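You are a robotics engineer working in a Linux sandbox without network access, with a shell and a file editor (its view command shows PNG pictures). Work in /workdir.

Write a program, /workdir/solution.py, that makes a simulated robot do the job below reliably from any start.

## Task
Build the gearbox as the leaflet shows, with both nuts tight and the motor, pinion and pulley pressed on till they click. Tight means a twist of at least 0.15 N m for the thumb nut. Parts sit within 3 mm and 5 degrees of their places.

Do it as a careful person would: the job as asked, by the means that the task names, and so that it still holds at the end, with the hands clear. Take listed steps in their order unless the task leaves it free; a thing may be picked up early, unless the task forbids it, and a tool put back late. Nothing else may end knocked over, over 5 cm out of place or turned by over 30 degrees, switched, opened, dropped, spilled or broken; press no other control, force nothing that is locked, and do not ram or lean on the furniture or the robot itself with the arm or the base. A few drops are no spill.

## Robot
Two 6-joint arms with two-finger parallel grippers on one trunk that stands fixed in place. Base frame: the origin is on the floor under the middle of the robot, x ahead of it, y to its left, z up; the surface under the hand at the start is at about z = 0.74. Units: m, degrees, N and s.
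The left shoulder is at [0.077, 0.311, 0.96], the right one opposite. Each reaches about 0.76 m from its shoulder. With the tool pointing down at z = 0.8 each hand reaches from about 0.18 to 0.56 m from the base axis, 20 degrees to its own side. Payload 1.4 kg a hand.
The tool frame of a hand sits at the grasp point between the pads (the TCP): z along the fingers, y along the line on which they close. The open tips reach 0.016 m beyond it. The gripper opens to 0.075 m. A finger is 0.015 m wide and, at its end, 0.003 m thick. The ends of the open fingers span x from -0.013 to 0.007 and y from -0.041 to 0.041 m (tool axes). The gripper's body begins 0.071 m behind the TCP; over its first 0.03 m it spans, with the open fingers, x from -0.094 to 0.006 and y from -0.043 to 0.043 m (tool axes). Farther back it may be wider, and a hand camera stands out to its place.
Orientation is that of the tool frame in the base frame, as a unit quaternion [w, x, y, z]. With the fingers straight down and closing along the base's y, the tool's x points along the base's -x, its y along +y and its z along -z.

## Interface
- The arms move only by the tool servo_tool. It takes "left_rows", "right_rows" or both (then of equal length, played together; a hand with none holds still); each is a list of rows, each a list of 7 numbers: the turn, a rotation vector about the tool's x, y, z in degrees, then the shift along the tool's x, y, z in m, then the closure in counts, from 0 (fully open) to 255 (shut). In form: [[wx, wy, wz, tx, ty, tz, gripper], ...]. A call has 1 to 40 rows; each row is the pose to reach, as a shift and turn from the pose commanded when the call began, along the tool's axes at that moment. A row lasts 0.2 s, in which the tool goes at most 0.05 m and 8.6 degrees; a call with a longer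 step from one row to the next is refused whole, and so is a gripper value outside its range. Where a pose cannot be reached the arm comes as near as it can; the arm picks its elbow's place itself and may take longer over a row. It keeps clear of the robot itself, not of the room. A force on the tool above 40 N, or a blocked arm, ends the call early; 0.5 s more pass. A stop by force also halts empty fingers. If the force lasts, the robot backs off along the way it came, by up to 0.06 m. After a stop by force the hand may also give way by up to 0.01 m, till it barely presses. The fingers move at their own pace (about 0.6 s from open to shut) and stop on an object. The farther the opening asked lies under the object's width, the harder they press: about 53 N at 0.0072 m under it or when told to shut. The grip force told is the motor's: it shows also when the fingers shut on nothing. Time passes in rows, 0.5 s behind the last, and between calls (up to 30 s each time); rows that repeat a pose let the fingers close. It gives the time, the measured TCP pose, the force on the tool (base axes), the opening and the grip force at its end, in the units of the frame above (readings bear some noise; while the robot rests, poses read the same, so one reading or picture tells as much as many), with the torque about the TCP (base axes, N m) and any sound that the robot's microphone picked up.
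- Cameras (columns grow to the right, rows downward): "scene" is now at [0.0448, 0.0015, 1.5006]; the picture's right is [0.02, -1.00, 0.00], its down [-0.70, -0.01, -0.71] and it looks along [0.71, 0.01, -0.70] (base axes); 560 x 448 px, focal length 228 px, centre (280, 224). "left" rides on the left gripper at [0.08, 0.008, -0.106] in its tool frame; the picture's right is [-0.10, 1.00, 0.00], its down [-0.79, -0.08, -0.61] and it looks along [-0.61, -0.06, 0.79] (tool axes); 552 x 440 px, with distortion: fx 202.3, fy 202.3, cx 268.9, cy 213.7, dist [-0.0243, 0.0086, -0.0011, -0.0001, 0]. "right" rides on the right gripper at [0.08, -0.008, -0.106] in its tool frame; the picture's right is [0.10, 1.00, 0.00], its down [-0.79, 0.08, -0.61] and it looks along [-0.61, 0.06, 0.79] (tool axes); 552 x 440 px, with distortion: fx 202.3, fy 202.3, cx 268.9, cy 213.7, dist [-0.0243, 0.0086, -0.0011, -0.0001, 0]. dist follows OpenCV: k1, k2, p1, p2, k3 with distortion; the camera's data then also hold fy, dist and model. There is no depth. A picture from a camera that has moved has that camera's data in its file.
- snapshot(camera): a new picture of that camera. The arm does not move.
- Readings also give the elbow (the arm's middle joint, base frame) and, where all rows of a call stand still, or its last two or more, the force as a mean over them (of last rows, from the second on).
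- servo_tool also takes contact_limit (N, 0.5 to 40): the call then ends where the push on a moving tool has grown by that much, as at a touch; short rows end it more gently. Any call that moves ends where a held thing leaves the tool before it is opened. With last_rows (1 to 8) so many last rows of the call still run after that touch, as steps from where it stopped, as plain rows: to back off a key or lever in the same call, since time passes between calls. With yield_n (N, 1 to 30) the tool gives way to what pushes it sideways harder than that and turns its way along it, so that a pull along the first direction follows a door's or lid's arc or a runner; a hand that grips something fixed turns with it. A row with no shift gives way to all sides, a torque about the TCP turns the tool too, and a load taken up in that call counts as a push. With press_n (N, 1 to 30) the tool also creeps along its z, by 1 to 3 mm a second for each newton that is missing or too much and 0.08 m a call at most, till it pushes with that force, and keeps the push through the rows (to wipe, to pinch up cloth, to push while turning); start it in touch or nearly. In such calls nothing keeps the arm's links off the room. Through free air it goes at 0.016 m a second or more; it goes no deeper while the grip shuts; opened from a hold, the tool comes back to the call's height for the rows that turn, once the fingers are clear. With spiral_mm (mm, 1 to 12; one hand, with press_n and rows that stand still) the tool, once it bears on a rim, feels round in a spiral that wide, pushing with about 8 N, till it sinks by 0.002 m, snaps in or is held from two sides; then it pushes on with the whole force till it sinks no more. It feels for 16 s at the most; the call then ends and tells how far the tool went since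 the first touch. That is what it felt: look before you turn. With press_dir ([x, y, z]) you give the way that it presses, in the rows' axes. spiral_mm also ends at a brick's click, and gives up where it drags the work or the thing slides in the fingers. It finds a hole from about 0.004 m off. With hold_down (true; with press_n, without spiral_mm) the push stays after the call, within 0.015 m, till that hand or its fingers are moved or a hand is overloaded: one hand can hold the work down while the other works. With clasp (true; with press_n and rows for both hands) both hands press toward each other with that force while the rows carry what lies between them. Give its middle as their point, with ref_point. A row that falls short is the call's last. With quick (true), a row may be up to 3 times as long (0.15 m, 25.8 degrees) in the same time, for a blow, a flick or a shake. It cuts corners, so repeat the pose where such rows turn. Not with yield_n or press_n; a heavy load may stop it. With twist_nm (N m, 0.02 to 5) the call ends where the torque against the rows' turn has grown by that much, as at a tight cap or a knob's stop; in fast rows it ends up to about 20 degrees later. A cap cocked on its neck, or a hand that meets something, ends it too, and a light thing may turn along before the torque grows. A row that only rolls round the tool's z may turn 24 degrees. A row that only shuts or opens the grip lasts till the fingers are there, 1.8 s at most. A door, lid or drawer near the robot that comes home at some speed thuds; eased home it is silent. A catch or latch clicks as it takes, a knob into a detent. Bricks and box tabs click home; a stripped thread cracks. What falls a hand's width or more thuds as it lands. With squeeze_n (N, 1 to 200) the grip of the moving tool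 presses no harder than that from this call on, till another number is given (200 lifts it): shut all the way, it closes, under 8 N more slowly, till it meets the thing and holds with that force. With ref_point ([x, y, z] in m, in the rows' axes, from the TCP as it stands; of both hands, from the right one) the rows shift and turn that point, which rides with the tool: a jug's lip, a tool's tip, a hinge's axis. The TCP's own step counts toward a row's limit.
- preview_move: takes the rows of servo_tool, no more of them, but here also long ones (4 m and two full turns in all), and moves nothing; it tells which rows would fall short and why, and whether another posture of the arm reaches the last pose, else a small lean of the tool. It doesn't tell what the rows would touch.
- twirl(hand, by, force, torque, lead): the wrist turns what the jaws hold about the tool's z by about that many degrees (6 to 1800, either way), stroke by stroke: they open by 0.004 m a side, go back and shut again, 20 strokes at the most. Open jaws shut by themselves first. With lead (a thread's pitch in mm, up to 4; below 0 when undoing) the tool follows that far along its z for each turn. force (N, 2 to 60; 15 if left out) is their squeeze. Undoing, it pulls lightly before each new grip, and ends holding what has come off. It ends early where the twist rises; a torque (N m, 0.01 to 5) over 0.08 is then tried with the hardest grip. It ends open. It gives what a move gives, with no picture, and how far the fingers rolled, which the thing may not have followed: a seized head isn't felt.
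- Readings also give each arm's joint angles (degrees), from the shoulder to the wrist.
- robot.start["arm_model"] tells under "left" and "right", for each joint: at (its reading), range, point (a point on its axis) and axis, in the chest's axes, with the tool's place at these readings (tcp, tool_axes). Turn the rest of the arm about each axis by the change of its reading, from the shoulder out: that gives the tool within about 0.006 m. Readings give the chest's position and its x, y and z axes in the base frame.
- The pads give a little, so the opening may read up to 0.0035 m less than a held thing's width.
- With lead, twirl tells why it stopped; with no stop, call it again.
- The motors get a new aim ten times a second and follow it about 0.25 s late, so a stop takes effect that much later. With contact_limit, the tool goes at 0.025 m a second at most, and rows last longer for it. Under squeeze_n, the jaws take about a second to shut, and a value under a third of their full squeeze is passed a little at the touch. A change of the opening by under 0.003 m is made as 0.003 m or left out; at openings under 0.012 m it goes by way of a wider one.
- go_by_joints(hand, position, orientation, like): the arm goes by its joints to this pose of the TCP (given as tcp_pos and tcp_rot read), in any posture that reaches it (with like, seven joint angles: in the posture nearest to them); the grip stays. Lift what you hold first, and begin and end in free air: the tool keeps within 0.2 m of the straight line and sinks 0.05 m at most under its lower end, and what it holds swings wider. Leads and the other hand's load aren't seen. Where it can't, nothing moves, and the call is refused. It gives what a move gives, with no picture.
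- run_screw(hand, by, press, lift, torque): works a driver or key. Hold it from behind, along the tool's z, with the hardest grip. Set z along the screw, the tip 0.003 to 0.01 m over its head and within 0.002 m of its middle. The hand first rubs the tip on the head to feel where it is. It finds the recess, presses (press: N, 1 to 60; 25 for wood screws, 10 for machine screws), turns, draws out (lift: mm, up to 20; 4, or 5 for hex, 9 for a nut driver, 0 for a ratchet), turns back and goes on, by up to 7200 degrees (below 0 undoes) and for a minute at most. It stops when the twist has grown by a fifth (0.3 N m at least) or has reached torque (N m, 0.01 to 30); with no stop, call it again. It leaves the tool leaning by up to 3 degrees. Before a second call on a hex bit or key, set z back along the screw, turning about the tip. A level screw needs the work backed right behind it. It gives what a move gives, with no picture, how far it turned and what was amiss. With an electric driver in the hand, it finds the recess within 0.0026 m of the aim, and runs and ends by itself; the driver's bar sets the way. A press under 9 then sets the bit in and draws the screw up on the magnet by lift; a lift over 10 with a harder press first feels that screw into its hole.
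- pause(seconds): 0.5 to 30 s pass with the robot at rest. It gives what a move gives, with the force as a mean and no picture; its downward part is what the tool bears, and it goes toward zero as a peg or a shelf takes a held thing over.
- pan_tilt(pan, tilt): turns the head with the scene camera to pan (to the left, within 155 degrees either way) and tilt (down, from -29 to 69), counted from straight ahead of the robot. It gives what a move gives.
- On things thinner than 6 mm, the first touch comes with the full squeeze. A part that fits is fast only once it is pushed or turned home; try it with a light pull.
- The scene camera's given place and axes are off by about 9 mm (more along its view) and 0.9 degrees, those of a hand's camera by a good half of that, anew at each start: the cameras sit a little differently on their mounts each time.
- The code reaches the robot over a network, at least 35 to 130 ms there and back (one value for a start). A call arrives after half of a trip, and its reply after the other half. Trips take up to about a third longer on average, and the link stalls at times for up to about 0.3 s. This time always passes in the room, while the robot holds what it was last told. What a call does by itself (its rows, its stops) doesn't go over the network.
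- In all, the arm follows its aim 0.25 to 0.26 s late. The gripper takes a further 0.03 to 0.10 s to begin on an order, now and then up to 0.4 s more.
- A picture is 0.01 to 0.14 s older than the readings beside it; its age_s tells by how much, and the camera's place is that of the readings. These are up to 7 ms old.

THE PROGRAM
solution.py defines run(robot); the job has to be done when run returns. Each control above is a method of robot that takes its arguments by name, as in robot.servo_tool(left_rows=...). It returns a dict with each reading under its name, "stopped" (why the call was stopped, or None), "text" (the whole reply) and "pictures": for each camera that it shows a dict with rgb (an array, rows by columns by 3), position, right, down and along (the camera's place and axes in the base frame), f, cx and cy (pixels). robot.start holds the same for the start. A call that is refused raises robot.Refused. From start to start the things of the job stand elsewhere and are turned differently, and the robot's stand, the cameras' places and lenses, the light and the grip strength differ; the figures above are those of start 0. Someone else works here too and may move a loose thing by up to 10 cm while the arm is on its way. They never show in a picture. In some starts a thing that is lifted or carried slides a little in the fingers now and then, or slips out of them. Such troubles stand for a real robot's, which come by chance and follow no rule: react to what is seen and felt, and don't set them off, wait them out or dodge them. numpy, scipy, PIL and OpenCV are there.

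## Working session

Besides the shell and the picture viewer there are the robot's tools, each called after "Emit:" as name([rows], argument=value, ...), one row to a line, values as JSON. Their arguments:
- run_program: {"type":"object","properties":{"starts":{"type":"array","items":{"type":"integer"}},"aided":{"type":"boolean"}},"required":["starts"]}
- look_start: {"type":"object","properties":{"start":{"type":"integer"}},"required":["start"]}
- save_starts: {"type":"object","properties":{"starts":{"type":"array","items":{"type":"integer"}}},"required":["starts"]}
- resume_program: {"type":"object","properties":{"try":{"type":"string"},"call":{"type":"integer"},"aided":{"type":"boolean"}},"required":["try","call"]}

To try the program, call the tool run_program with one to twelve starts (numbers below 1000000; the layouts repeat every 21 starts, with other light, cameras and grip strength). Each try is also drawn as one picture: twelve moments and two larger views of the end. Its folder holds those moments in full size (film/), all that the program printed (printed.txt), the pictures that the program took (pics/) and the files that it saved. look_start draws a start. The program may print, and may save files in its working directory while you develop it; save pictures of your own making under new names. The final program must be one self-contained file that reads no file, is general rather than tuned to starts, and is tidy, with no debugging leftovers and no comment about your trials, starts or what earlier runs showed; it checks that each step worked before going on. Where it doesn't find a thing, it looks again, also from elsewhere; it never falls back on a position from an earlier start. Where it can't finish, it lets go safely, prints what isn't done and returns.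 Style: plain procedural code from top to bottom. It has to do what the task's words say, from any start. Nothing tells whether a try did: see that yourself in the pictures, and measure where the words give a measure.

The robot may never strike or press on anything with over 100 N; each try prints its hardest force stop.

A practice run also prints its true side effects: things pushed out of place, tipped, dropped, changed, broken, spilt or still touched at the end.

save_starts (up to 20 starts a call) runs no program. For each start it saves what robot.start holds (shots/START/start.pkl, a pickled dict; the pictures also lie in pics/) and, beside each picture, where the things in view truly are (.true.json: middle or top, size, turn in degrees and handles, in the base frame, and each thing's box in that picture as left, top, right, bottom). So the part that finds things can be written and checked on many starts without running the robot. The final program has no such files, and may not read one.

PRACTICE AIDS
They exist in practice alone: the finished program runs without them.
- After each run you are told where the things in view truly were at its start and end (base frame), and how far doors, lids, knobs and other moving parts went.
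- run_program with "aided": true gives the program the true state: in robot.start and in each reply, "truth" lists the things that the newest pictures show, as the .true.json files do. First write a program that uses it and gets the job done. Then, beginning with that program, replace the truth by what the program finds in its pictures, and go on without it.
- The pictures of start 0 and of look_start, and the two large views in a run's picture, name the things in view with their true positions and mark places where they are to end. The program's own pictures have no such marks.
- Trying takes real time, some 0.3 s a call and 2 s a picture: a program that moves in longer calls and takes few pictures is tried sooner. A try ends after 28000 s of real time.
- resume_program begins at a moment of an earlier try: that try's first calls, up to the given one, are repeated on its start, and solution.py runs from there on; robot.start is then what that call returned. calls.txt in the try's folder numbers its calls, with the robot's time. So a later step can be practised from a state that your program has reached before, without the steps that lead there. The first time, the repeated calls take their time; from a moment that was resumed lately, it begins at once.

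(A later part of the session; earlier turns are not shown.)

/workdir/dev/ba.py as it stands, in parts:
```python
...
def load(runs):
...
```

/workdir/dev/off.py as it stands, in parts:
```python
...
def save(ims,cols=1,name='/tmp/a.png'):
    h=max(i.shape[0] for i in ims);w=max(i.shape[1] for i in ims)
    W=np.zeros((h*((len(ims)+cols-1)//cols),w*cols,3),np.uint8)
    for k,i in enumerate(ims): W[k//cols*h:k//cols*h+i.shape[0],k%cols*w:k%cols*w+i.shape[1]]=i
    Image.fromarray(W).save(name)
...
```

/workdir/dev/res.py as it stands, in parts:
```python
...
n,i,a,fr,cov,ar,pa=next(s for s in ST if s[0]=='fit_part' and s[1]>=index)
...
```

```bash
cd /workdir; cat src/d_motion.py src/g_skills.py
```

```text
# ---------------------------------------------------------------- moving

class Failure(Exception):
    """A step that did not work out."""


job = {}
DRAG = np.radians([0.3, 0.8, 0.7, 0.5, 0.35, 0.25])
FASTEST = np.radians([7, 7, 8, 12, 12, 12])
STIFFNESS = np.array([80, 80, 80, 10, 10, 10])


def call(name, **arguments):
    try:
        reply = getattr(job["robot"], name)(**arguments)
    except job["robot"].Refused as refusal:
        raise Failure(f"{name} was refused ({refusal})") from refusal
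    for hand in HANDS:
        read_arm(hand, reply)
    job["reply"] = reply
    for held in load_of("left") + load_of("right"):
        PARTS[held]["fast"] |= held in PRESSED and "snap" in str(reply.get("heard"))
    return reply


def slipped():
    return "left the tool" in str(job["reply"]["stopped"])


def take_picture(camera):
    return job["robot"].snapshot(camera=camera)["pictures"][camera]


def tool_at(place, heading, tilt, lean=0):
    """A tool pose: fingers down, tilted towards the heading and leant round it."""
    rotation = Rotation.from_euler("ZXY", (heading, lean, 180 - tilt), degrees=True)
    return pose(place, rotation.as_matrix())


def lifted(place, height):
    return pose(UP * height) @ place


def drawn_back(tool, distance):
    """Like lifted, but in the plane of the pads."""
    return pose(distance * unit(UP - tool[2, 1] * tool[:3, 1])) @ tool


def angles_for(hand, goal, near=None):
    """The joint readings at which the tool truly stands at a bench pose, and the miss."""
    near = arms[hand]["angles"] if near is None else near
    errors = joint_errors(hand)
    angles, miss = backward(hand, pose(-tool_shift(hand)) @ where(None, "base") @ goal, near + errors)
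    return angles - errors, miss


def jump(hand, goal):
    """Goes by the joints to a pose in the base frame; the aim is known exactly after it."""
    arm = arms[hand]
    angles = backward(hand, goal, arm["angles"])[0]
    call("go_by_joints", hand=hand, position=(goal[:3, 3] / 1000).tolist(),
         orientation=np.roll(Rotation.from_matrix(goal[:3, :3]).as_quat(), 1).tolist(),
         like=np.degrees(np.insert(angles, 2, 0)).tolist())
    arm.update(aim=angles, adrift=False)


def between(start, end, share):
    rotation = turn(share * turn_vector(end @ inverse(start))) @ start[:3, :3]
    return pose(start[:3, 3] + share * (end[:3, 3] - start[:3, 3]), rotation)


def row_count(start, end, step, degrees):
    return max(np.linalg.norm(end[:3, 3] - start[:3, 3]) / step,
               np.degrees(np.linalg.norm(turn_vector(end @ inverse(start)))) / degrees)


def play(hand, aims, **options):
    """Sends joint aims as rows. Returns whether they all ran."""
    arm, stride = arms[hand], 3 if options.get("quick") else 1
    poses = [forward(hand, arm["aim"])[0]]
    for aim in aims:
        start, end = poses[-1], forward(hand, aim)[0]
        count = int(row_count(start, end, 48, 8.3) / stride) + 1
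        poses += [between(start, end, (i + 1) / count) for i in range(count)]
    closure = float(np.clip(255 * (1 - arm["opening"] / 75), 0, 255))
    for first in range(0, len(poses) - 1, 40):
        steps = [inverse(poses[first]) @ place for place in poses[first + 1:first + 41]]
        rows = [[*np.degrees(turn_vector(s)).tolist(), *(s[:3, 3] / 1000).tolist(), closure]
                for s in steps]
        reply = call("servo_tool", **{hand + "_rows": rows}, **options)
        ran = not reply["stopped"] and "out of reach" not in reply["text"]
        arm.update(aim=aims[-1] if ran else arm["angles"], adrift=arm["adrift"] or not ran)
        for name in load_of(hand):
            if arm["gap"] < 0.6 * arm["held gap"] or slipped():
                lose(name)
                raise Failure(f"the {name} has slipped out")
        if not ran:
            return False
    return True


def led(hand, path, gain=6):
    """Aims that lead a joint path by the friction's dead band, in each joint's direction."""
    arm, aims = arms[hand], []
    lead = arm["aim"] - arm["angles"]
    for before, angles in zip([arm["angles"]] + path, path):
        lead = np.clip(lead + gain * (angles - before), *arm["drag"])
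        aims.append(angles + lead)
    return aims


def learn_drag(hand, before, planned):
    """Joints that have just moved show where their dead band ends."""
    arm = arms[hand]
    lead, moved = arm["aim"] - arm["angles"], arm["angles"] - before
    for side, sign in enumerate((-1, 1)):
        edge = arm["drag"][side]
        slid = (sign * moved > np.radians(0.15)) & (np.abs(planned - edge) < 0.1 * DRAG)
        edge += 0.4 * np.clip(lead - edge, -DRAG, DRAG) * (slid | (sign * (lead - edge) > 0))
    middle, half = arm["drag"].mean(0), np.diff(arm["drag"], axis=0)[0] / 2
    half = np.clip(half, 0.6 * DRAG, 1.8 * DRAG)
    arm["drag"] = np.array([middle - half, middle + half])


def strain(hand, angles, point, newtons):
    """The lead that makes the soft joints press down at a bench point.

    A hard push is slanted along the fingers, which spares the weak wrist."""
    base = where(None, "base")
    tool, twists = forward(hand, angles + joint_errors(hand))
    for slant in np.linspace(0, 0.36, 7):
        force = newtons / 1000 * (slant * unit(tool[:3, 2] * (1, 1, 0)) - base[:3, 2])
        lead = np.r_[force, np.cross(carried(base, point), force)] @ twists / STIFFNESS
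        if np.abs(lead[3:]).max() < np.radians(8.5):
            break
    return lead


def within_limits(hand, angles):
    low, high = arms[hand]["limits"].T
    return np.clip(angles, low + 0.04, high - 0.04)


def joint_path(hand, waypoints, step):
    """Joint readings along straight stretches through bench poses, easing in and out."""
    path, start = [arms[hand]["angles"]] * 4, where(hand)
    for goal in waypoints:
        count = int(row_count(start, goal, step, step / 4.5)) + 1
        for number in range(count):
            angles = angles_for(hand, between(start, goal, (number + 1) / count), path[-1])[0]
            pieces = int(np.abs((angles - path[-1]) / FASTEST).max()) + 1
            path += list(np.linspace(path[-1], angles, pieces + 1)[1:])
        start = goal
    path = within_limits(hand, path + path[-1:] * 4)
    return [np.average(path[i:i + 5], 0, (1, 2, 3, 2, 1)) for i in range(len(path) - 4)]


def move(hand, *waypoints, step=30):
    """Moves through free air."""
    arm = arms[hand]
    path = joint_path(hand, waypoints, step)
    aims = led(hand, path)
    before = ([arm["angles"]] + path)[max(0, len(path) - 4)]
    if not play(hand, aims):
        raise Failure(f"the {hand} arm was stopped ({job['reply']['stopped']})")
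    if not arm["adrift"]:
        learn_drag(hand, before, aims[-1] - path[-1])


def set_opening(hand, opening, **options):
    arms[hand]["opening"] = opening
    play(hand, [arms[hand]["aim"]] * 2, **options)


# ---------------------------------------------------------------- looking and travelling

def match(view, hand, degrees, draw):
    """Fits a hand's picture under some doubt of its joints, beginning at a drawn guess.

    Returns the share of the bench's edges that show, or 0 if the fit is not to be believed.
    A hand's first picture has to fit its fingers too, as it tells how the camera sits."""
    fingers = () if arms[hand]["aligned"] else ((hand, -1), (hand, 1))
    doubt(hand, np.repeat([0, np.radians(degrees), 6 * degrees], [6, 6, 3]))
    doubt(view["frame"], spread(3, 0.5) * degrees * bool(fingers))
    memory, (before, slopes) = remembered(), relative(hand, None)
    gain = belief["covariance"] @ slopes.T
    root = np.linalg.cholesky(slopes @ gain + np.diag(spread(0.3, 0.05) ** 2))
    guess = gain @ np.linalg.solve(root.T, draw)
    if fingers or degrees > 0.1:
        nudge(guess)
        guess += coarse_step(view, fingers)
        recall(memory)
    fit(view, guess)
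    surprise = np.linalg.norm(np.linalg.solve(root, difference(where(hand), before)))
    believed = surprise < 4.5 and all(agreement([view], name)[0] > 0.5 for name in fingers)
    note_fit(hand, degrees, agreement([view], "board", "plate")[0], surprise, [agreement([view], name)[0] for name in fingers])
    return believed * agreement([view], "board", "plate")[0]


def look(hand):
    """Takes a picture with a hand's camera and corrects the filter by it.

    A picture that fits badly, as when the arm still sways, is taken again and fitted in more ways."""
    draws = np.r_[np.zeros((2, 6)), np.random.default_rng(0).normal(size=(6, 6))]
    for least, doubts in ((0.62, [0.02]), (0.45, [0.02] + [0.5] * 5), (0.45, [1] * 8)):
        view, memory = make_view(hand, take_picture(hand)), remembered()
        best = 0, memory, {}
        for degrees, draw in zip(doubts, draws):
            share = match(view, hand, degrees, draw) if best[0] < 0.62 else 0
            if share > max(least, best[0] + 0.06):
                best = share, remembered(), dict(view)
            recall(memory)
        recall(best[1])
        view.update(best[2], sound=best[0] > 0)
        if view["sound"]:
            arms[hand]["aligned"] = True
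            break
        note('   look failed', hand, doubts[-1])
        call("pause", seconds=0.5)
    view["eye"] = where(view["frame"])
    view["hands"] = [(name, place, dict(shape, stuff=shape["stuff"].replace("finger", "hand")))
                     for name, place, shape in scenery() if name in ARM_FRAMES]
    note_misses(hand, view)
    return view


def sound_looks(*hands):
    return [view for view in map(look, hands) if view["sound"]]


def refit(views, name, step, sigmas):
    """Tries a step of a part on some pictures. Returns the share of its edges that then show, that
    state and the views as they were fitted."""
    memory, views = remembered(), [dict(view) for view in views]
    nudge(step)
    doubt(name, sigmas / 4)
    for view in views:
        fit(view)
    outcome = agreement(views, name)[0], remembered(), views
    recall(memory)
    return outcome


def is_held_bar(name):
    return name == "bridge" and frames[name]["parent"] in HANDS


def bar_slips(views):
    """Steps by which the bar may have slid and rolled between the pads, or pitched.

    It takes a second camera to tell a pitch from a slide."""
    origin, along = frames["bridge"]["local"][:3, 3], frames["bridge"]["local"][:3, 1]
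    slips = [np.r_[slide * along, roll * along] for slide in range(-12, 13, 4) for roll in (-0.1, 0, 0.1)]
    for degrees in (-12, -9, -6, -3, 3, 6, 9, 12) if len(views) > 1 else ():
        pitch = np.radians([0, degrees, 0])
        slips.append(np.r_[np.cross(pitch, origin - PAD), pitch])
    return [step_of("bridge", slip) for slip in slips]


def hunt(views, name, sigmas):
    """Seeks a pose near by under which more of a part's edges show. Returns that share and state.

    A slip moves the ends of the bar too far to be followed, so its slips are tried one by one."""
    best = refit(views, name, likeliest_step(views, name, sigmas), sigmas)
    if is_held_bar(name) and best[0] < 0.8:
        memory = remembered()
        best = max([best] + [refit(views, name, step, sigmas) for step in bar_slips(views)], key=first_of)
        note('   slips %.2f' % best[0], (best[1][0][name]["local"][:3, 3] - memory[0][name]["local"][:3, 3]).round(1))
        recall(best[1])
        best = max(best, refit(best[2], name, likeliest_step(best[2], name, sigmas), sigmas), key=first_of)
        recall(memory)
    note('   refit', name, '%.2f' % best[0], (best[1][0][name]["local"][:3, 3] - frames[name]["local"][:3, 3]).round(1))
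    return best[:2]


def confirm(name, sigmas, *hands):
    """Looks whether a part is where it is thought to be, or off by about the sigmas.

    Gives 1 if the pictures bear out its place, -1 if they speak against it, else 0. The long
    edges of the bar fit even where it has slid, so more is asked of it."""
    views = sound_looks(*hands)
    if not views:
        raise Failure("the pictures do not match the bench")
    share, count = agreement(views, name)
    if count < 10:
        return 0
    if share < 0.7:
        better, state = hunt(views, name, sigmas)
        if better > max(0.55, share + 0.2):
            recall(state)
            return 1
    return 1 if share > (0.55 if is_held_bar(name) else 0.35) else -1


def on_side(hand, x, y, z, heading, tilt):
    """A tool pose that is given for the left hand and mirrored for the right."""
    return tool_at((x, SIDE[hand] * y, z), SIDE[hand] * heading, tilt)


def crossing(hand, start, goal):
    """Poses from one to another: on a straight line if the joints allow it, else by the joints."""
    shares = np.linspace(0, 1, int(row_count(start, goal, 29, 6.5)) + 2)
    line = [between(start, goal, share) for share in shares]
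    if all(ease(hand, tool) > -10 for tool in line):
        return line
    first, last = (within_limits(hand, posture(hand, tool)[0]) + joint_errors(hand) for tool in (start, goal))
    return [where("base") @ forward(hand, first + share * (last - first))[0] for share in shares]


def route(hand, goal):
    """Waypoints up, across as low as is safe, and down to a pose; if need be after a step aside."""
    here, other_tool = where(hand), where(OTHER[hand])
    other, gap = solids_at(OTHER[hand], other_tool), arm_gap(hand, here, other_tool)
    around, room = obstacles() + other, min(ARM_ROOM, gap - 2)
    for aside, extra in product((0, 70) if gap > ARM_ROOM else (70, 0), range(0, 100, 12)):
        start = pose((0, SIDE[hand] * aside, 0)) @ here
        height = max(start[2, 3], goal[2, 3] + 8) + extra
        across = crossing(hand, lifted(start, height - start[2, 3]), lifted(goal, height - goal[2, 3]))
        across = [between(here, start, share) for share in (0.3, 0.6, 1) if aside] + across
        down = [between(across[-1], goal, share) for share in (0.5, 1)]
        if (all(clear_of(solids_at(hand, tool), around, 14) for tool in across)
                and all(clear_of(solids_at(hand, tool), other, 14) for tool in down)
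                and all(arm_gap(hand, tool, other_tool) > room for tool in across + down)):
            return *across, goal
    return None


def regain_aim(hand):
    """After a stop the arm's aim is unknown; a short move by the joints sets it anew."""
    if arms[hand]["adrift"]:
        play(hand, led(hand, joint_path(hand, [lifted(where(hand), 12)], 10)))
        with suppress(Failure):
            jump(hand, lifted(forward(hand, arms[hand]["angles"])[0], 15))


def travel(hand, goal, make_way=True):
    """Goes to a pose; the other hand, if it is empty, gets out of the way."""
    regain_aim(hand)
    waypoints = route(hand, goal)
    if waypoints is None and make_way and not load_of(OTHER[hand]):
        park(OTHER[hand])
        waypoints = route(hand, goal)
    if waypoints is None:
        raise Failure(f"the way of the {hand} hand is blocked")
    move(hand, *waypoints)


def park(hand):
    travel(hand, on_side(hand, -170, 330, 140, -25, 25), False)


def settle(hand, goal, above, across, upright, tries):
    """Comes down to a pose again and again, each time aiming off by the last miss.

    Friction repeats itself only when every joint arrives from the same side."""
    arm, point = arms[hand], frames[load_of(hand)[0]]["local"] if load_of(hand) else pose(TIP)
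    angles = angles_for(hand, goal)[0]
    rise = angles_for(hand, above)[0] - angles
    away = rise + 2.2 * DRAG * np.sign(rise)
    edge = np.where(rise > 0, *arm["drag"])
    lead = arm["aim"] - arm["angles"]
    aim = angles + np.where(np.abs(lead - edge) < 0.6 * DRAG, lead, edge)
    for attempt in range(tries):
        miss = difference(goal @ point, where(hand) @ point)
        note('   settle', miss[:3], np.degrees(miss[3:]))
        if np.hypot(*miss[:2]) < across and abs(miss[2]) < upright and np.linalg.norm(miss[3:]) < 0.04:
            return
        if attempt and np.linalg.norm(miss[:3]) > 18:
            raise Failure(f"the {hand} hand is held up")
        if not play(hand, [aim + share * away for share in (1, 1, 0.5, 0.2, 0)]):
            raise Failure(f"the {hand} arm was stopped ({job['reply']['stopped']})")
        aim = aim + (angles - arm["angles"]) * (1 if attempt < 1 else 0.7)


def lower(hand, depth):
    """Goes on down from a settled pose, with the joints' lead unchanged."""
    arm, start = arms[hand], where(hand)
    depths = np.linspace(0, depth, int(abs(depth) / 2) + 2)[1:]
    play(hand, [arm["aim"] + angles_for(hand, lifted(start, -d))[0] - arm["angles"] for d in depths])


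# Poses from which the board is searched: x, y, z, heading and tilt.
LOOKOUTS = [(-130, 190, 130, -10, 22), (25, 170, 125, 25, 30), (-20, 170, 130, -55, 28),
            (-130, 90, 130, 15, 15), (60, 110, 125, -75, 35), (-60, 130, 150, 50, 20)]

# Large parts are sought first, so that a small one is not taken for a piece of a large one.
SEARCH_ORDER = ("bridge", "red gear", "blue gear", "yellow gear", "pulley", "white gear",
                "first nut", "first sleeve", "second nut", "second sleeve", "motor", "pinion",
                "long spacer", "short spacer")


def inspect(name, earlier_views=()):
    """Looks from near by and from several sides at a part, to see just where and how it rests."""
    middle, views = middle_of(name, where(name)), []
    for bearing in (-70, 70, 0, -35, 35):
        target = middle - (0, bearing * (name == "bridge"), 0)
        peek = plan_peek(target, bearing) if len(views) < 3 else None
        if peek:
            arms[peek[0]]["opening"] = 75
            travel(*peek)
            views += sound_looks(peek[0])
    views += earlier_views
    if not views:
        return
    lose(name)
    spots, memory = ground(name), remembered()
    found = seek(views, name, spots[np.hypot(*(spots - middle).T[:2]) < 45], RESTS[name])
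    choices = [(0.45, memory)]
    for score, place in found:
        turns = range(0, 180, 30) if name == "motor" and tipping_of(place) < 1 else [0]
        for degrees in turns if score > found[0][0] - 0.15 else ():
            share = try_place(views[:4], name, place @ yawed(degrees))
            note('   try', name, '%.2f %.2f' % (score, share), 'tip %.0f yaw %.0f' % (tipping_of(where(name)), heading_of(where(name))), middle_of(name, where(name)), truth(name))
            choices.append((score + 0.6 * share, remembered()))
            recall(memory)
    recall(max(choices, key=first_of)[1])
    note('inspect', name, len(views), known(name), middle_of(name, where(name)), 'tip %.0f yaw %.0f' % (tipping_of(where(name)), heading_of(where(name))), truth(name))


def survey(undisturbed=False):
    """Seeks the parts whose places are not known, from more places as long as one is missing."""
    views = []
    for number, lookout in enumerate(LOOKOUTS):
        for hand in HANDS:
            arms[hand]["opening"] = 75
            travel(hand, on_side(hand, *lookout))
            views += sound_looks(hand)
        for name in [name for name in SEARCH_ORDER if number and not known(name)]:
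            score, place = seek(views, name, ground(name), (0,) if undisturbed else RESTS[name])[0]
            if score > (0.27 if undisturbed and number < 3 and name != "motor" else 0.15):
                put_in_mind(name, place)
                if not undisturbed:
                    inspect(name, views[::-1])
        if all(map(known, PARTS)):
            return
```

```bash
cd /workdir; ls runs/023_start55; cat runs/023_start55/printed.txt; sed -n 25,75p runs/023_start55/calls.txt | cut -c1-220
```

```text
calls.txt
film
film.png
pics
printed.txt
solution.py
At the motor: the motor is not where it was.
At the motor: the motor is not to be seen.
At the motor: the motor is not to be seen.
At the motor: the motor is not to be seen.
At the motor: the motor is not to be seen.
At the motor: the motor is not to be seen.
At the motor: the motor is not to be seen.
At the motor: the motor is not to be seen.
At the motor: the motor is not to be seen.
At the motor: the motor is not to be seen.
At the motor: the motor is not to be seen.
Not done: motor, pinion, long spacer, short spacer, red gear, blue gear, yellow gear, white gear, first sleeve, second sleeve, bridge, first nut, second nut, pulley.
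25 73.0 s servo_tool
26 73.1 s snapshot
27 74.6 s servo_tool
28 76.6 s servo_tool
29 81.0 s servo_tool
30 81.1 s snapshot
31 81.5 s snapshot
32 83.4 s servo_tool
33 85.1 s servo_tool
34 86.7 s servo_tool
35 88.1 s servo_tool
36 91.3 s servo_tool
37 92.3 s servo_tool
38 97.4 s servo_tool
39 98.5 s servo_tool
40 99.5 s servo_tool
41 100.5 s servo_tool
42 101.5 s servo_tool
43 103.3 s servo_tool
44 104.6 s servo_tool
45 105.6 s servo_tool
46 110.6 s servo_tool
47 110.7 s snapshot
48 111.1 s snapshot
49 111.5 s snapshot
50 115.5 s servo_tool
51 116.5 s servo_tool
52 116.6 s snapshot
53 117.0 s snapshot
54 120.5 s servo_tool
55 121.5 s servo_tool
56 121.6 s snapshot
57 122.0 s snapshot
58 123.4 s servo_tool
59 125.7 s servo_tool
60 125.8 s snapshot
61 126.2 s snapshot
62 129.2 s servo_tool
63 130.0 s go_by_joints
64 132.5 s servo_tool
65 135.6 s servo_tool
66 135.7 s snapshot
67 136.2 s snapshot
68 141.9 s servo_tool
69 141.9 s snapshot
70 145.5 s servo_tool
71 145.6 s snapshot
72 149.4 s servo_tool
73 149.5 s snapshot
74 153.4 s servo_tool
75 153.5 s snapshot
```

```bash
cd /workdir; sh dev/build.sh x7; ls -la solution.py; cat dev/build.sh
```

```text
2214 solution.py
-rw-r--r-- 1 agent agent 101448 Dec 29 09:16 solution.py
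#!/bin/sh
# build.sh [experiment]
cd /workdir
if [ -n "$1" ]; then cat src/[a-z]_*.py dev/hooks.py dev/common.py dev/$1.py > solution.py; else cat src/[a-z]_*.py > solution.py; fi
python3 -m py_compile solution.py && wc -l solution.py
```

Emit:
run_program(starts=[55,19], aided=true)

```text
start 55: the program ran to its end; ended at 1190 s after 611 calls; force stops 0; side effects: none; picture: runs/024_start55/film.png
truly, at the start (base frame, m): white double gear middle [0.547, 0.27, 0.772], turned -90.0 degrees; yellow double gear middle [0.629, 0.27, 0.772], turned -90.0 degrees; blue double gear middle [0.465, 0.27, 0.772], turned -90.0 degrees; red output gear middle [0.465, -0.22, 0.79], turned -90.0 degrees; long spacer middle [0.575, 0.19, 0.774], turned -90.0 degrees; short spacer middle [0.635, 0.19, 0.77], turned -90.0 degrees; pillar sleeve middle [0.575, -0.145, 0.785], turned -90.0 degrees; pillar sleeve middle [0.635, -0.145, 0.785], turned -90.0 degrees; bridge bar middle [0.65, 0.028, 0.777], turned -90.0 degrees; gearbox motor middle [0.455, 0.19, 0.782], turned -90.0 degrees; pinion gear middle [0.515, 0.19, 0.778], turned -90.0 degrees; thumb nut middle [0.455, -0.145, 0.772], turned -90.0 degrees; thumb nut middle [0.515, -0.145, 0.772], turned -90.0 degrees; output pulley middle [0.56, -0.22, 0.771], turned -90.0 degrees
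truly, at the end (base frame, m): white double gear middle [0.545, 0.066, 0.799], turned -140.0 degrees; yellow double gear middle [0.545, 0.04, 0.791], turned -140.0 degrees; blue double gear middle [0.545, 0.012, 0.783], turned -101.0 degrees; red output gear middle [0.545, -0.018, 0.802], turned -90.0 degrees; long spacer middle [0.545, 0.066, 0.782], turned -147.0 degrees; short spacer middle [0.545, 0.04, 0.778], turned -88.0 degrees; pillar sleeve middle [0.545, 0.12, 0.793], turned -98.0 degrees; pillar sleeve middle [0.544, -0.065, 0.793], turned -91.0 degrees; bridge bar middle [0.545, 0.027, 0.815], turned -91.0 degrees; gearbox motor middle [0.545, 0.09, 0.79], turned -91.0 degrees; pinion gear middle [0.545, 0.09, 0.805], turned -99.0 degrees; thumb nut middle [0.544, -0.065, 0.825], turned -132.0 degrees; thumb nut middle [0.546, 0.12, 0.825], turned -105.0 degrees; output pulley middle [0.545, -0.018, 0.825], turned -90.0 degrees; gearbox plate middle [0.545, 0.027, 0.797], turned -90.0 degrees; gearbox board middle [0.55, 0.025, 0.759], turned -90.0 degrees
The gearbox is built.

start 19: the program ran to its end; ended at 1147 s after 658 calls; force stops 0; side effects: none; picture: runs/024_start19/film.png
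truly, at the start (base frame, m): white double gear middle [0.547, 0.27, 0.772], turned -90.0 degrees; yellow double gear middle [0.629, 0.27, 0.772], turned -90.0 degrees; blue double gear middle [0.465, 0.27, 0.772], turned -90.0 degrees; red output gear middle [0.465, -0.22, 0.79], turned -90.0 degrees; long spacer middle [0.575, 0.19, 0.774], turned -90.0 degrees; short spacer middle [0.635, 0.19, 0.77], turned -90.0 degrees; pillar sleeve middle [0.575, -0.145, 0.785], turned -90.0 degrees; pillar sleeve middle [0.635, -0.145, 0.785], turned -90.0 degrees; bridge bar middle [0.65, 0.028, 0.777], turned -90.0 degrees; gearbox motor middle [0.455, 0.19, 0.782], turned -90.0 degrees; pinion gear middle [0.515, 0.19, 0.778], turned -90.0 degrees; thumb nut middle [0.455, -0.145, 0.772], turned -90.0 degrees; thumb nut middle [0.515, -0.145, 0.772], turned -90.0 degrees; output pulley middle [0.56, -0.22, 0.771], turned -90.0 degrees
truly, at the end (base frame, m): white double gear middle [0.545, 0.066, 0.799], turned -140.0 degrees; yellow double gear middle [0.545, 0.04, 0.791], turned -141.0 degrees; blue double gear middle [0.544, 0.012, 0.783], turned -100.0 degrees; red output gear middle [0.544, -0.018, 0.802], turned -89.0 degrees; long spacer middle [0.545, 0.066, 0.782], turned -150.0 degrees; short spacer middle [0.545, 0.04, 0.778], turned -89.0 degrees; pillar sleeve middle [0.545, 0.12, 0.793], turned -96.0 degrees; pillar sleeve middle [0.544, -0.065, 0.793], turned -91.0 degrees; bridge bar middle [0.544, 0.027, 0.815], turned -90.0 degrees; gearbox motor middle [0.545, 0.09, 0.79], turned -91.0 degrees; pinion gear middle [0.545, 0.09, 0.805], turned -100.0 degrees; thumb nut middle [0.544, -0.065, 0.825], turned -132.0 degrees; thumb nut middle [0.545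, 0.12, 0.825], turned -104.0 degrees; output pulley middle [0.544, -0.018, 0.825], turned -70.0 degrees; gearbox plate middle [0.545, 0.027, 0.797], turned -90.0 degrees; gearbox board middle [0.55, 0.025, 0.759], turned -90.0 degrees
The gearbox is built.
```

```bash
cd /workdir; grep -n "=====" runs/024_start55/dev.txt | head -4; awk '/===== motor/{f=1} /===== pinion/{f=0} f' runs/024_start55/dev.txt | grep -v "fit " | cut -c1-230 | head -60; ls runs/023_start55/pics | head -60
```

```text
29:[21 53 57] ===== motor left tilt 26 -0.0 -90 True
49:[48 107 169] ===== pinion left tilt 26 -20.0 -30 True
81:[89 174 332] ===== long spacer left tilt 26 -20.0 -80 True
97:[112 209 385] ===== short spacer left tilt 36 -19.999999999999996 -20 True
[21 53 57] ===== motor left tilt 26 -0.0 -90 True
[22 64 64]    watch (array([-136.99,  -47.44,   59.97]), np.float64(-35.0))
[27 72 72]    settle [ 0.54 -1.79  0.39] [ 0.06  0.08 -0.05]
[27 72 72] pick [-95.28 164.67  -0.  ] off [-0.56  1.81 -0.39]
[28 73 75] gap 13.700000000000001 56.6
[30 80 85]    watch (array([-136.99,  -47.44,   59.97]), np.float64(-35.0))
[32 80 87]    held [[0.85, 50.0], [0.88, 33.0]] [ 0.41  0.99 16.92] tilt [-0.09  0.67] yaw -90.5 in hand [10.56 -0.05 30.57] 25.1 err [0.25 0.24 0.92] tilt 0 yaw -90.0
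[32 80 87]    settle [-0.41 -0.99  0.08] [0.67 0.09 0.35]
[33 83 90]    settle [ 0.34  0.78 -1.53] [-0.15  0.31  0.31]
[34 84 93]    down [-0.18 -0.64 11.78] F [3.5, 0.2, 2.8] M [0.02, 0.1, -0.04] lead [ 0.05  0.85  0.46 -0.62  0.15  0.34] gap 13.7 56.6
[35 87 106]    wiggle [-0.47  1.04  2.4 ] F [5.0, -2.0, 1.4] M [0.04, 0.04, 0.0] lead [-0.06  0.18  0.53  1.05  0.21  0.1 ] gap 13.7 57.4
[36 88 111]    seat [0.   1.14 1.88] F [5.1, -2.2, 3.5] M [0.01, 0.06, -0.01] lead [ 0.02  1.18  0.46  0.27  0.24 -0.01] gap 13.7 57.1
[38 95 131]    press 9 [-0.5   1.52  0.02] F [3.8, -0.7, 9.6] M [0.09, 0.1, 0.0] lead [-0.02  3.37  1.16  1.41  1.18  0.15] gap 13.7 57.3
[39 95 135] HEARD snap
[39 96 135]    press 14 [-0.79  2.44 -2.25] F [2.0, -1.0, 13.4] M [0.05, 0.03, 0.01] lead [ 0.04  5.07  1.83  2.39  2.01 -0.01] gap 13.7 56.3
[40 97 139]    watch (array([-136.99,  -47.44,   59.97]), np.float64(-35.0))
[44 102 159]    held [[0.65, 22.0], [0.58, 14.0]] [-0.23 -0.12  0.34] tilt [-0.    0.23] yaw -90.2 in hand [10.78 -0.04 30.29] 24.7 err [0.57 0.04 0.34] tilt 0 yaw -90.0
[48 107 167] LEFT motor 1 [-0.05 -0.19  0.63] [-0.04  0.2 ] fast True err [ 0.71 -0.02  0.63] tilt 0 yaw -90.0
[48 107 169]    plan value 23.5
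000_left.json
000_left.png
000_right.json
000_right.png
000_scene.json
000_scene.png
004_scene.json
004_scene.png
009_left.json
009_left.png
011_right.json
011_right.png
014_left.json
014_left.png
016_right.json
016_right.png
019_left.json
019_left.png
022_left.json
022_left.png
024_left.json
024_left.png
028_right.json
028_right.png
029_left.json
029_left.png
032_left.json
032_left.png
037_left.json
037_left.png
038_right.json
038_right.png
059_right.json
059_right.png
060_left.json
060_left.png
061_right.json
061_right.png
065_left.json
065_left.png
066_right.json
066_right.png
069_left.json
069_left.png
070_right.json
070_right.png
074_left.json
074_left.png
075_right.json
075_right.png
081_right.json
081_right.png
082_left.json
082_left.png
085_left.json
085_left.png
087_right.json
087_right.png
090_left.json
090_left.png
```

```bash
cd /workdir; python3 - <<'E'
from PIL import Image
import json
names=['037_left','038_right','059_right','060_left','061_right','065_left','066_right','069_left','070_right','074_left','075_right','081_right']
W=Image.new('RGB',(4*480,3*400))
for i,n in enumerate(names):
    im=Image.open(f'runs/023_start55/pics/{n}.png').convert('RGB')
    c=im.crop((156,120,396,320)).resize((480,400),Image.LANCZOS)
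    W.paste(c,((i%4)*480,(i//4)*400))
W.save('/tmp/a.png')
print(json.load(open('runs/023_start55/pics/060_left.json')))
E
```

```text
{'position': [0.56, 0.2084, 0.8611], 'right': [0.9882, -0.1377, 0.0658], 'down': [-0.1154, -0.392, 0.9127], 'along': [-0.0999, -0.9096, -0.4033], 'f': 202.3, 'cx': 268.9, 'cy': 213.7, 'fy': 202.3, 'dist': [-0.0243, 0.0086, -0.0011, -0.0001, 0], 'model': 'radial', 'age_s': 0.051}
```

View /tmp/a.png

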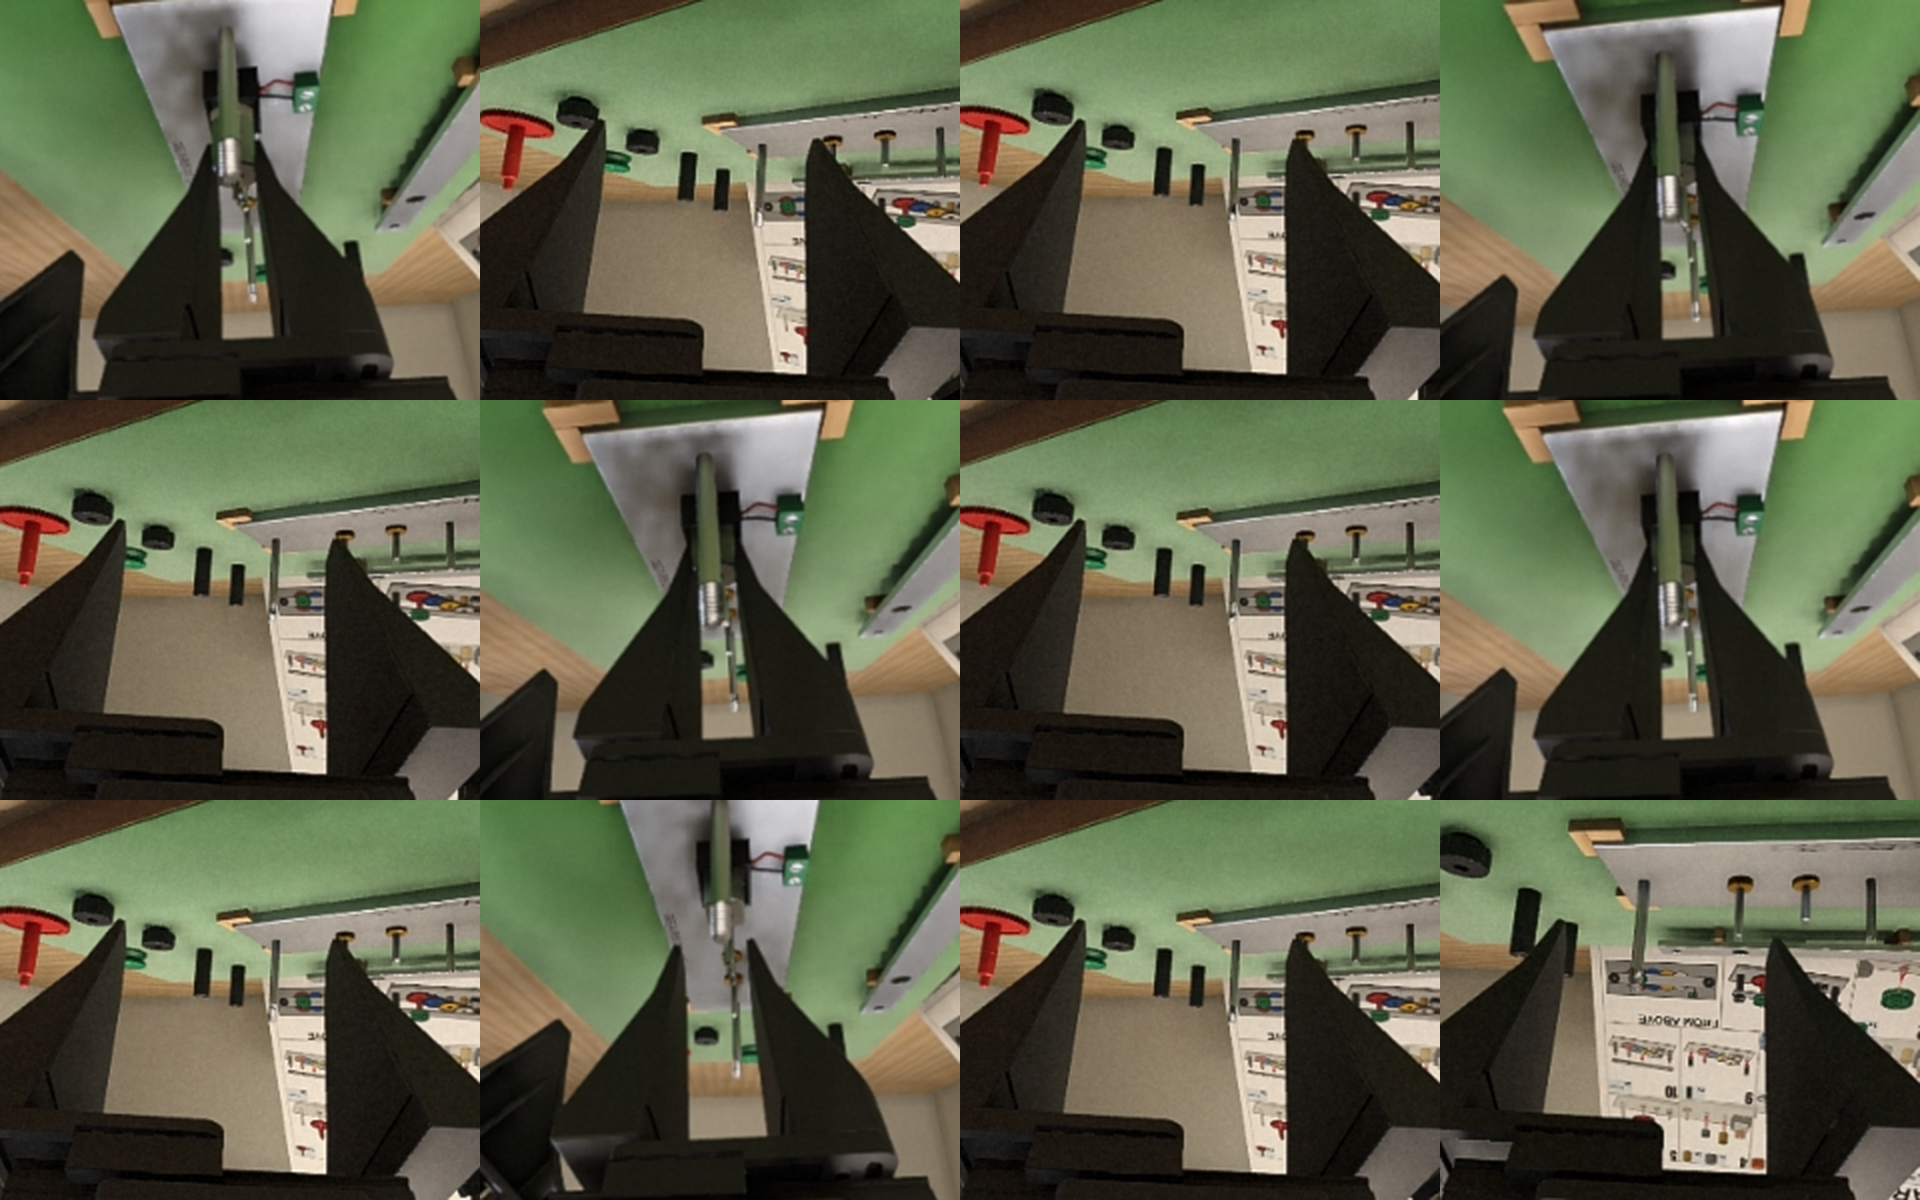

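```bash
cd /workdir; python3 - <<'E'
from PIL import Image
names=['038_right','059_right','061_right','066_right','070_right','075_right','081_right','082_left']
W=Image.new('RGB',(4*480,2*480))
for i,n in enumerate(names):
    im=Image.open(f'runs/023_start55/pics/{n}.png').convert('RGB')
    box=(370,120,490,240) if i<6 else ((392,100,552,260) if i==6 else (200,100,360,260))
    c=im.crop(box).resize((480,480),Image.LANCZOS)
    W.paste(c,((i%4)*480,(i//4)*480))
W.save('/tmp/a.png')
E
cat dev/x7.py | head -40; sed -n 1,60p dev/res.py
```

```text
_run=run
def run(robot):
    k=which_start(robot);robot=_Spy(robot);note('start',k)
    try: _run(robot)
    except Exception: note(_tb.format_exc());raise
    note(_W)
# res.py RUN INDEX experiment : builds a solution that goes on from the kept state of fit_part at INDEX
import sys,pickle,base64,zlib,glob
run,index,x=sys.argv[1],int(sys.argv[2]),sys.argv[3]
ST,PIC=pickle.load(open(f'/workdir/runs/{run}/states.pkl','rb'))
n,i,a,fr,cov,ar,pa=next(s for s in ST if s[0]=='fit_part' and s[1]>=index)
L=[];f=open(f'/workdir/runs/{run}/log.pkl','rb')
while len(L)<=i: L.append(pickle.load(f))
reply=next(L[m][2] for m in range(i-1,-1,-1) if L[m][0]!='snapshot');reply={k:v for k,v in reply.items() if k!='pictures'}
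blob=base64.b64encode(zlib.compress(pickle.dumps((a,fr,cov,ar,pa,reply)))).decode()
src=''.join(open(f).read() for f in sorted(glob.glob('/workdir/src/[a-z]_*.py')))+open('/workdir/dev/hooks.py').read()+open('/workdir/dev/common.py').read()
src+=f'''
def restore(robot):
    import base64,zlib
    a,fr,cov,ar,pa,reply=_pk.loads(zlib.decompress(base64.b64decode("{blob}")))
    frames.update(fr);belief['covariance']=cov;arms.update(ar)
    for k in PARTS: PARTS[k].update({{x:pa[k][x] for x in ('tried','fast','missed at')}})
    if 'pegs' not in frames:
        n=len(board());frames['pegs']=dict(parent=None,local=pose(),solids=frames['board']['solids'][n:]);frames['board']['solids']=board()
    job.update(robot=_Spy(robot),reply=reply);return a[0]
'''+open(f'/workdir/dev/{x}.py').read()
open('/workdir/solution.py','w').write(src);compile(src,'s','exec');print('resume at call',i-1,a,len(blob))
```

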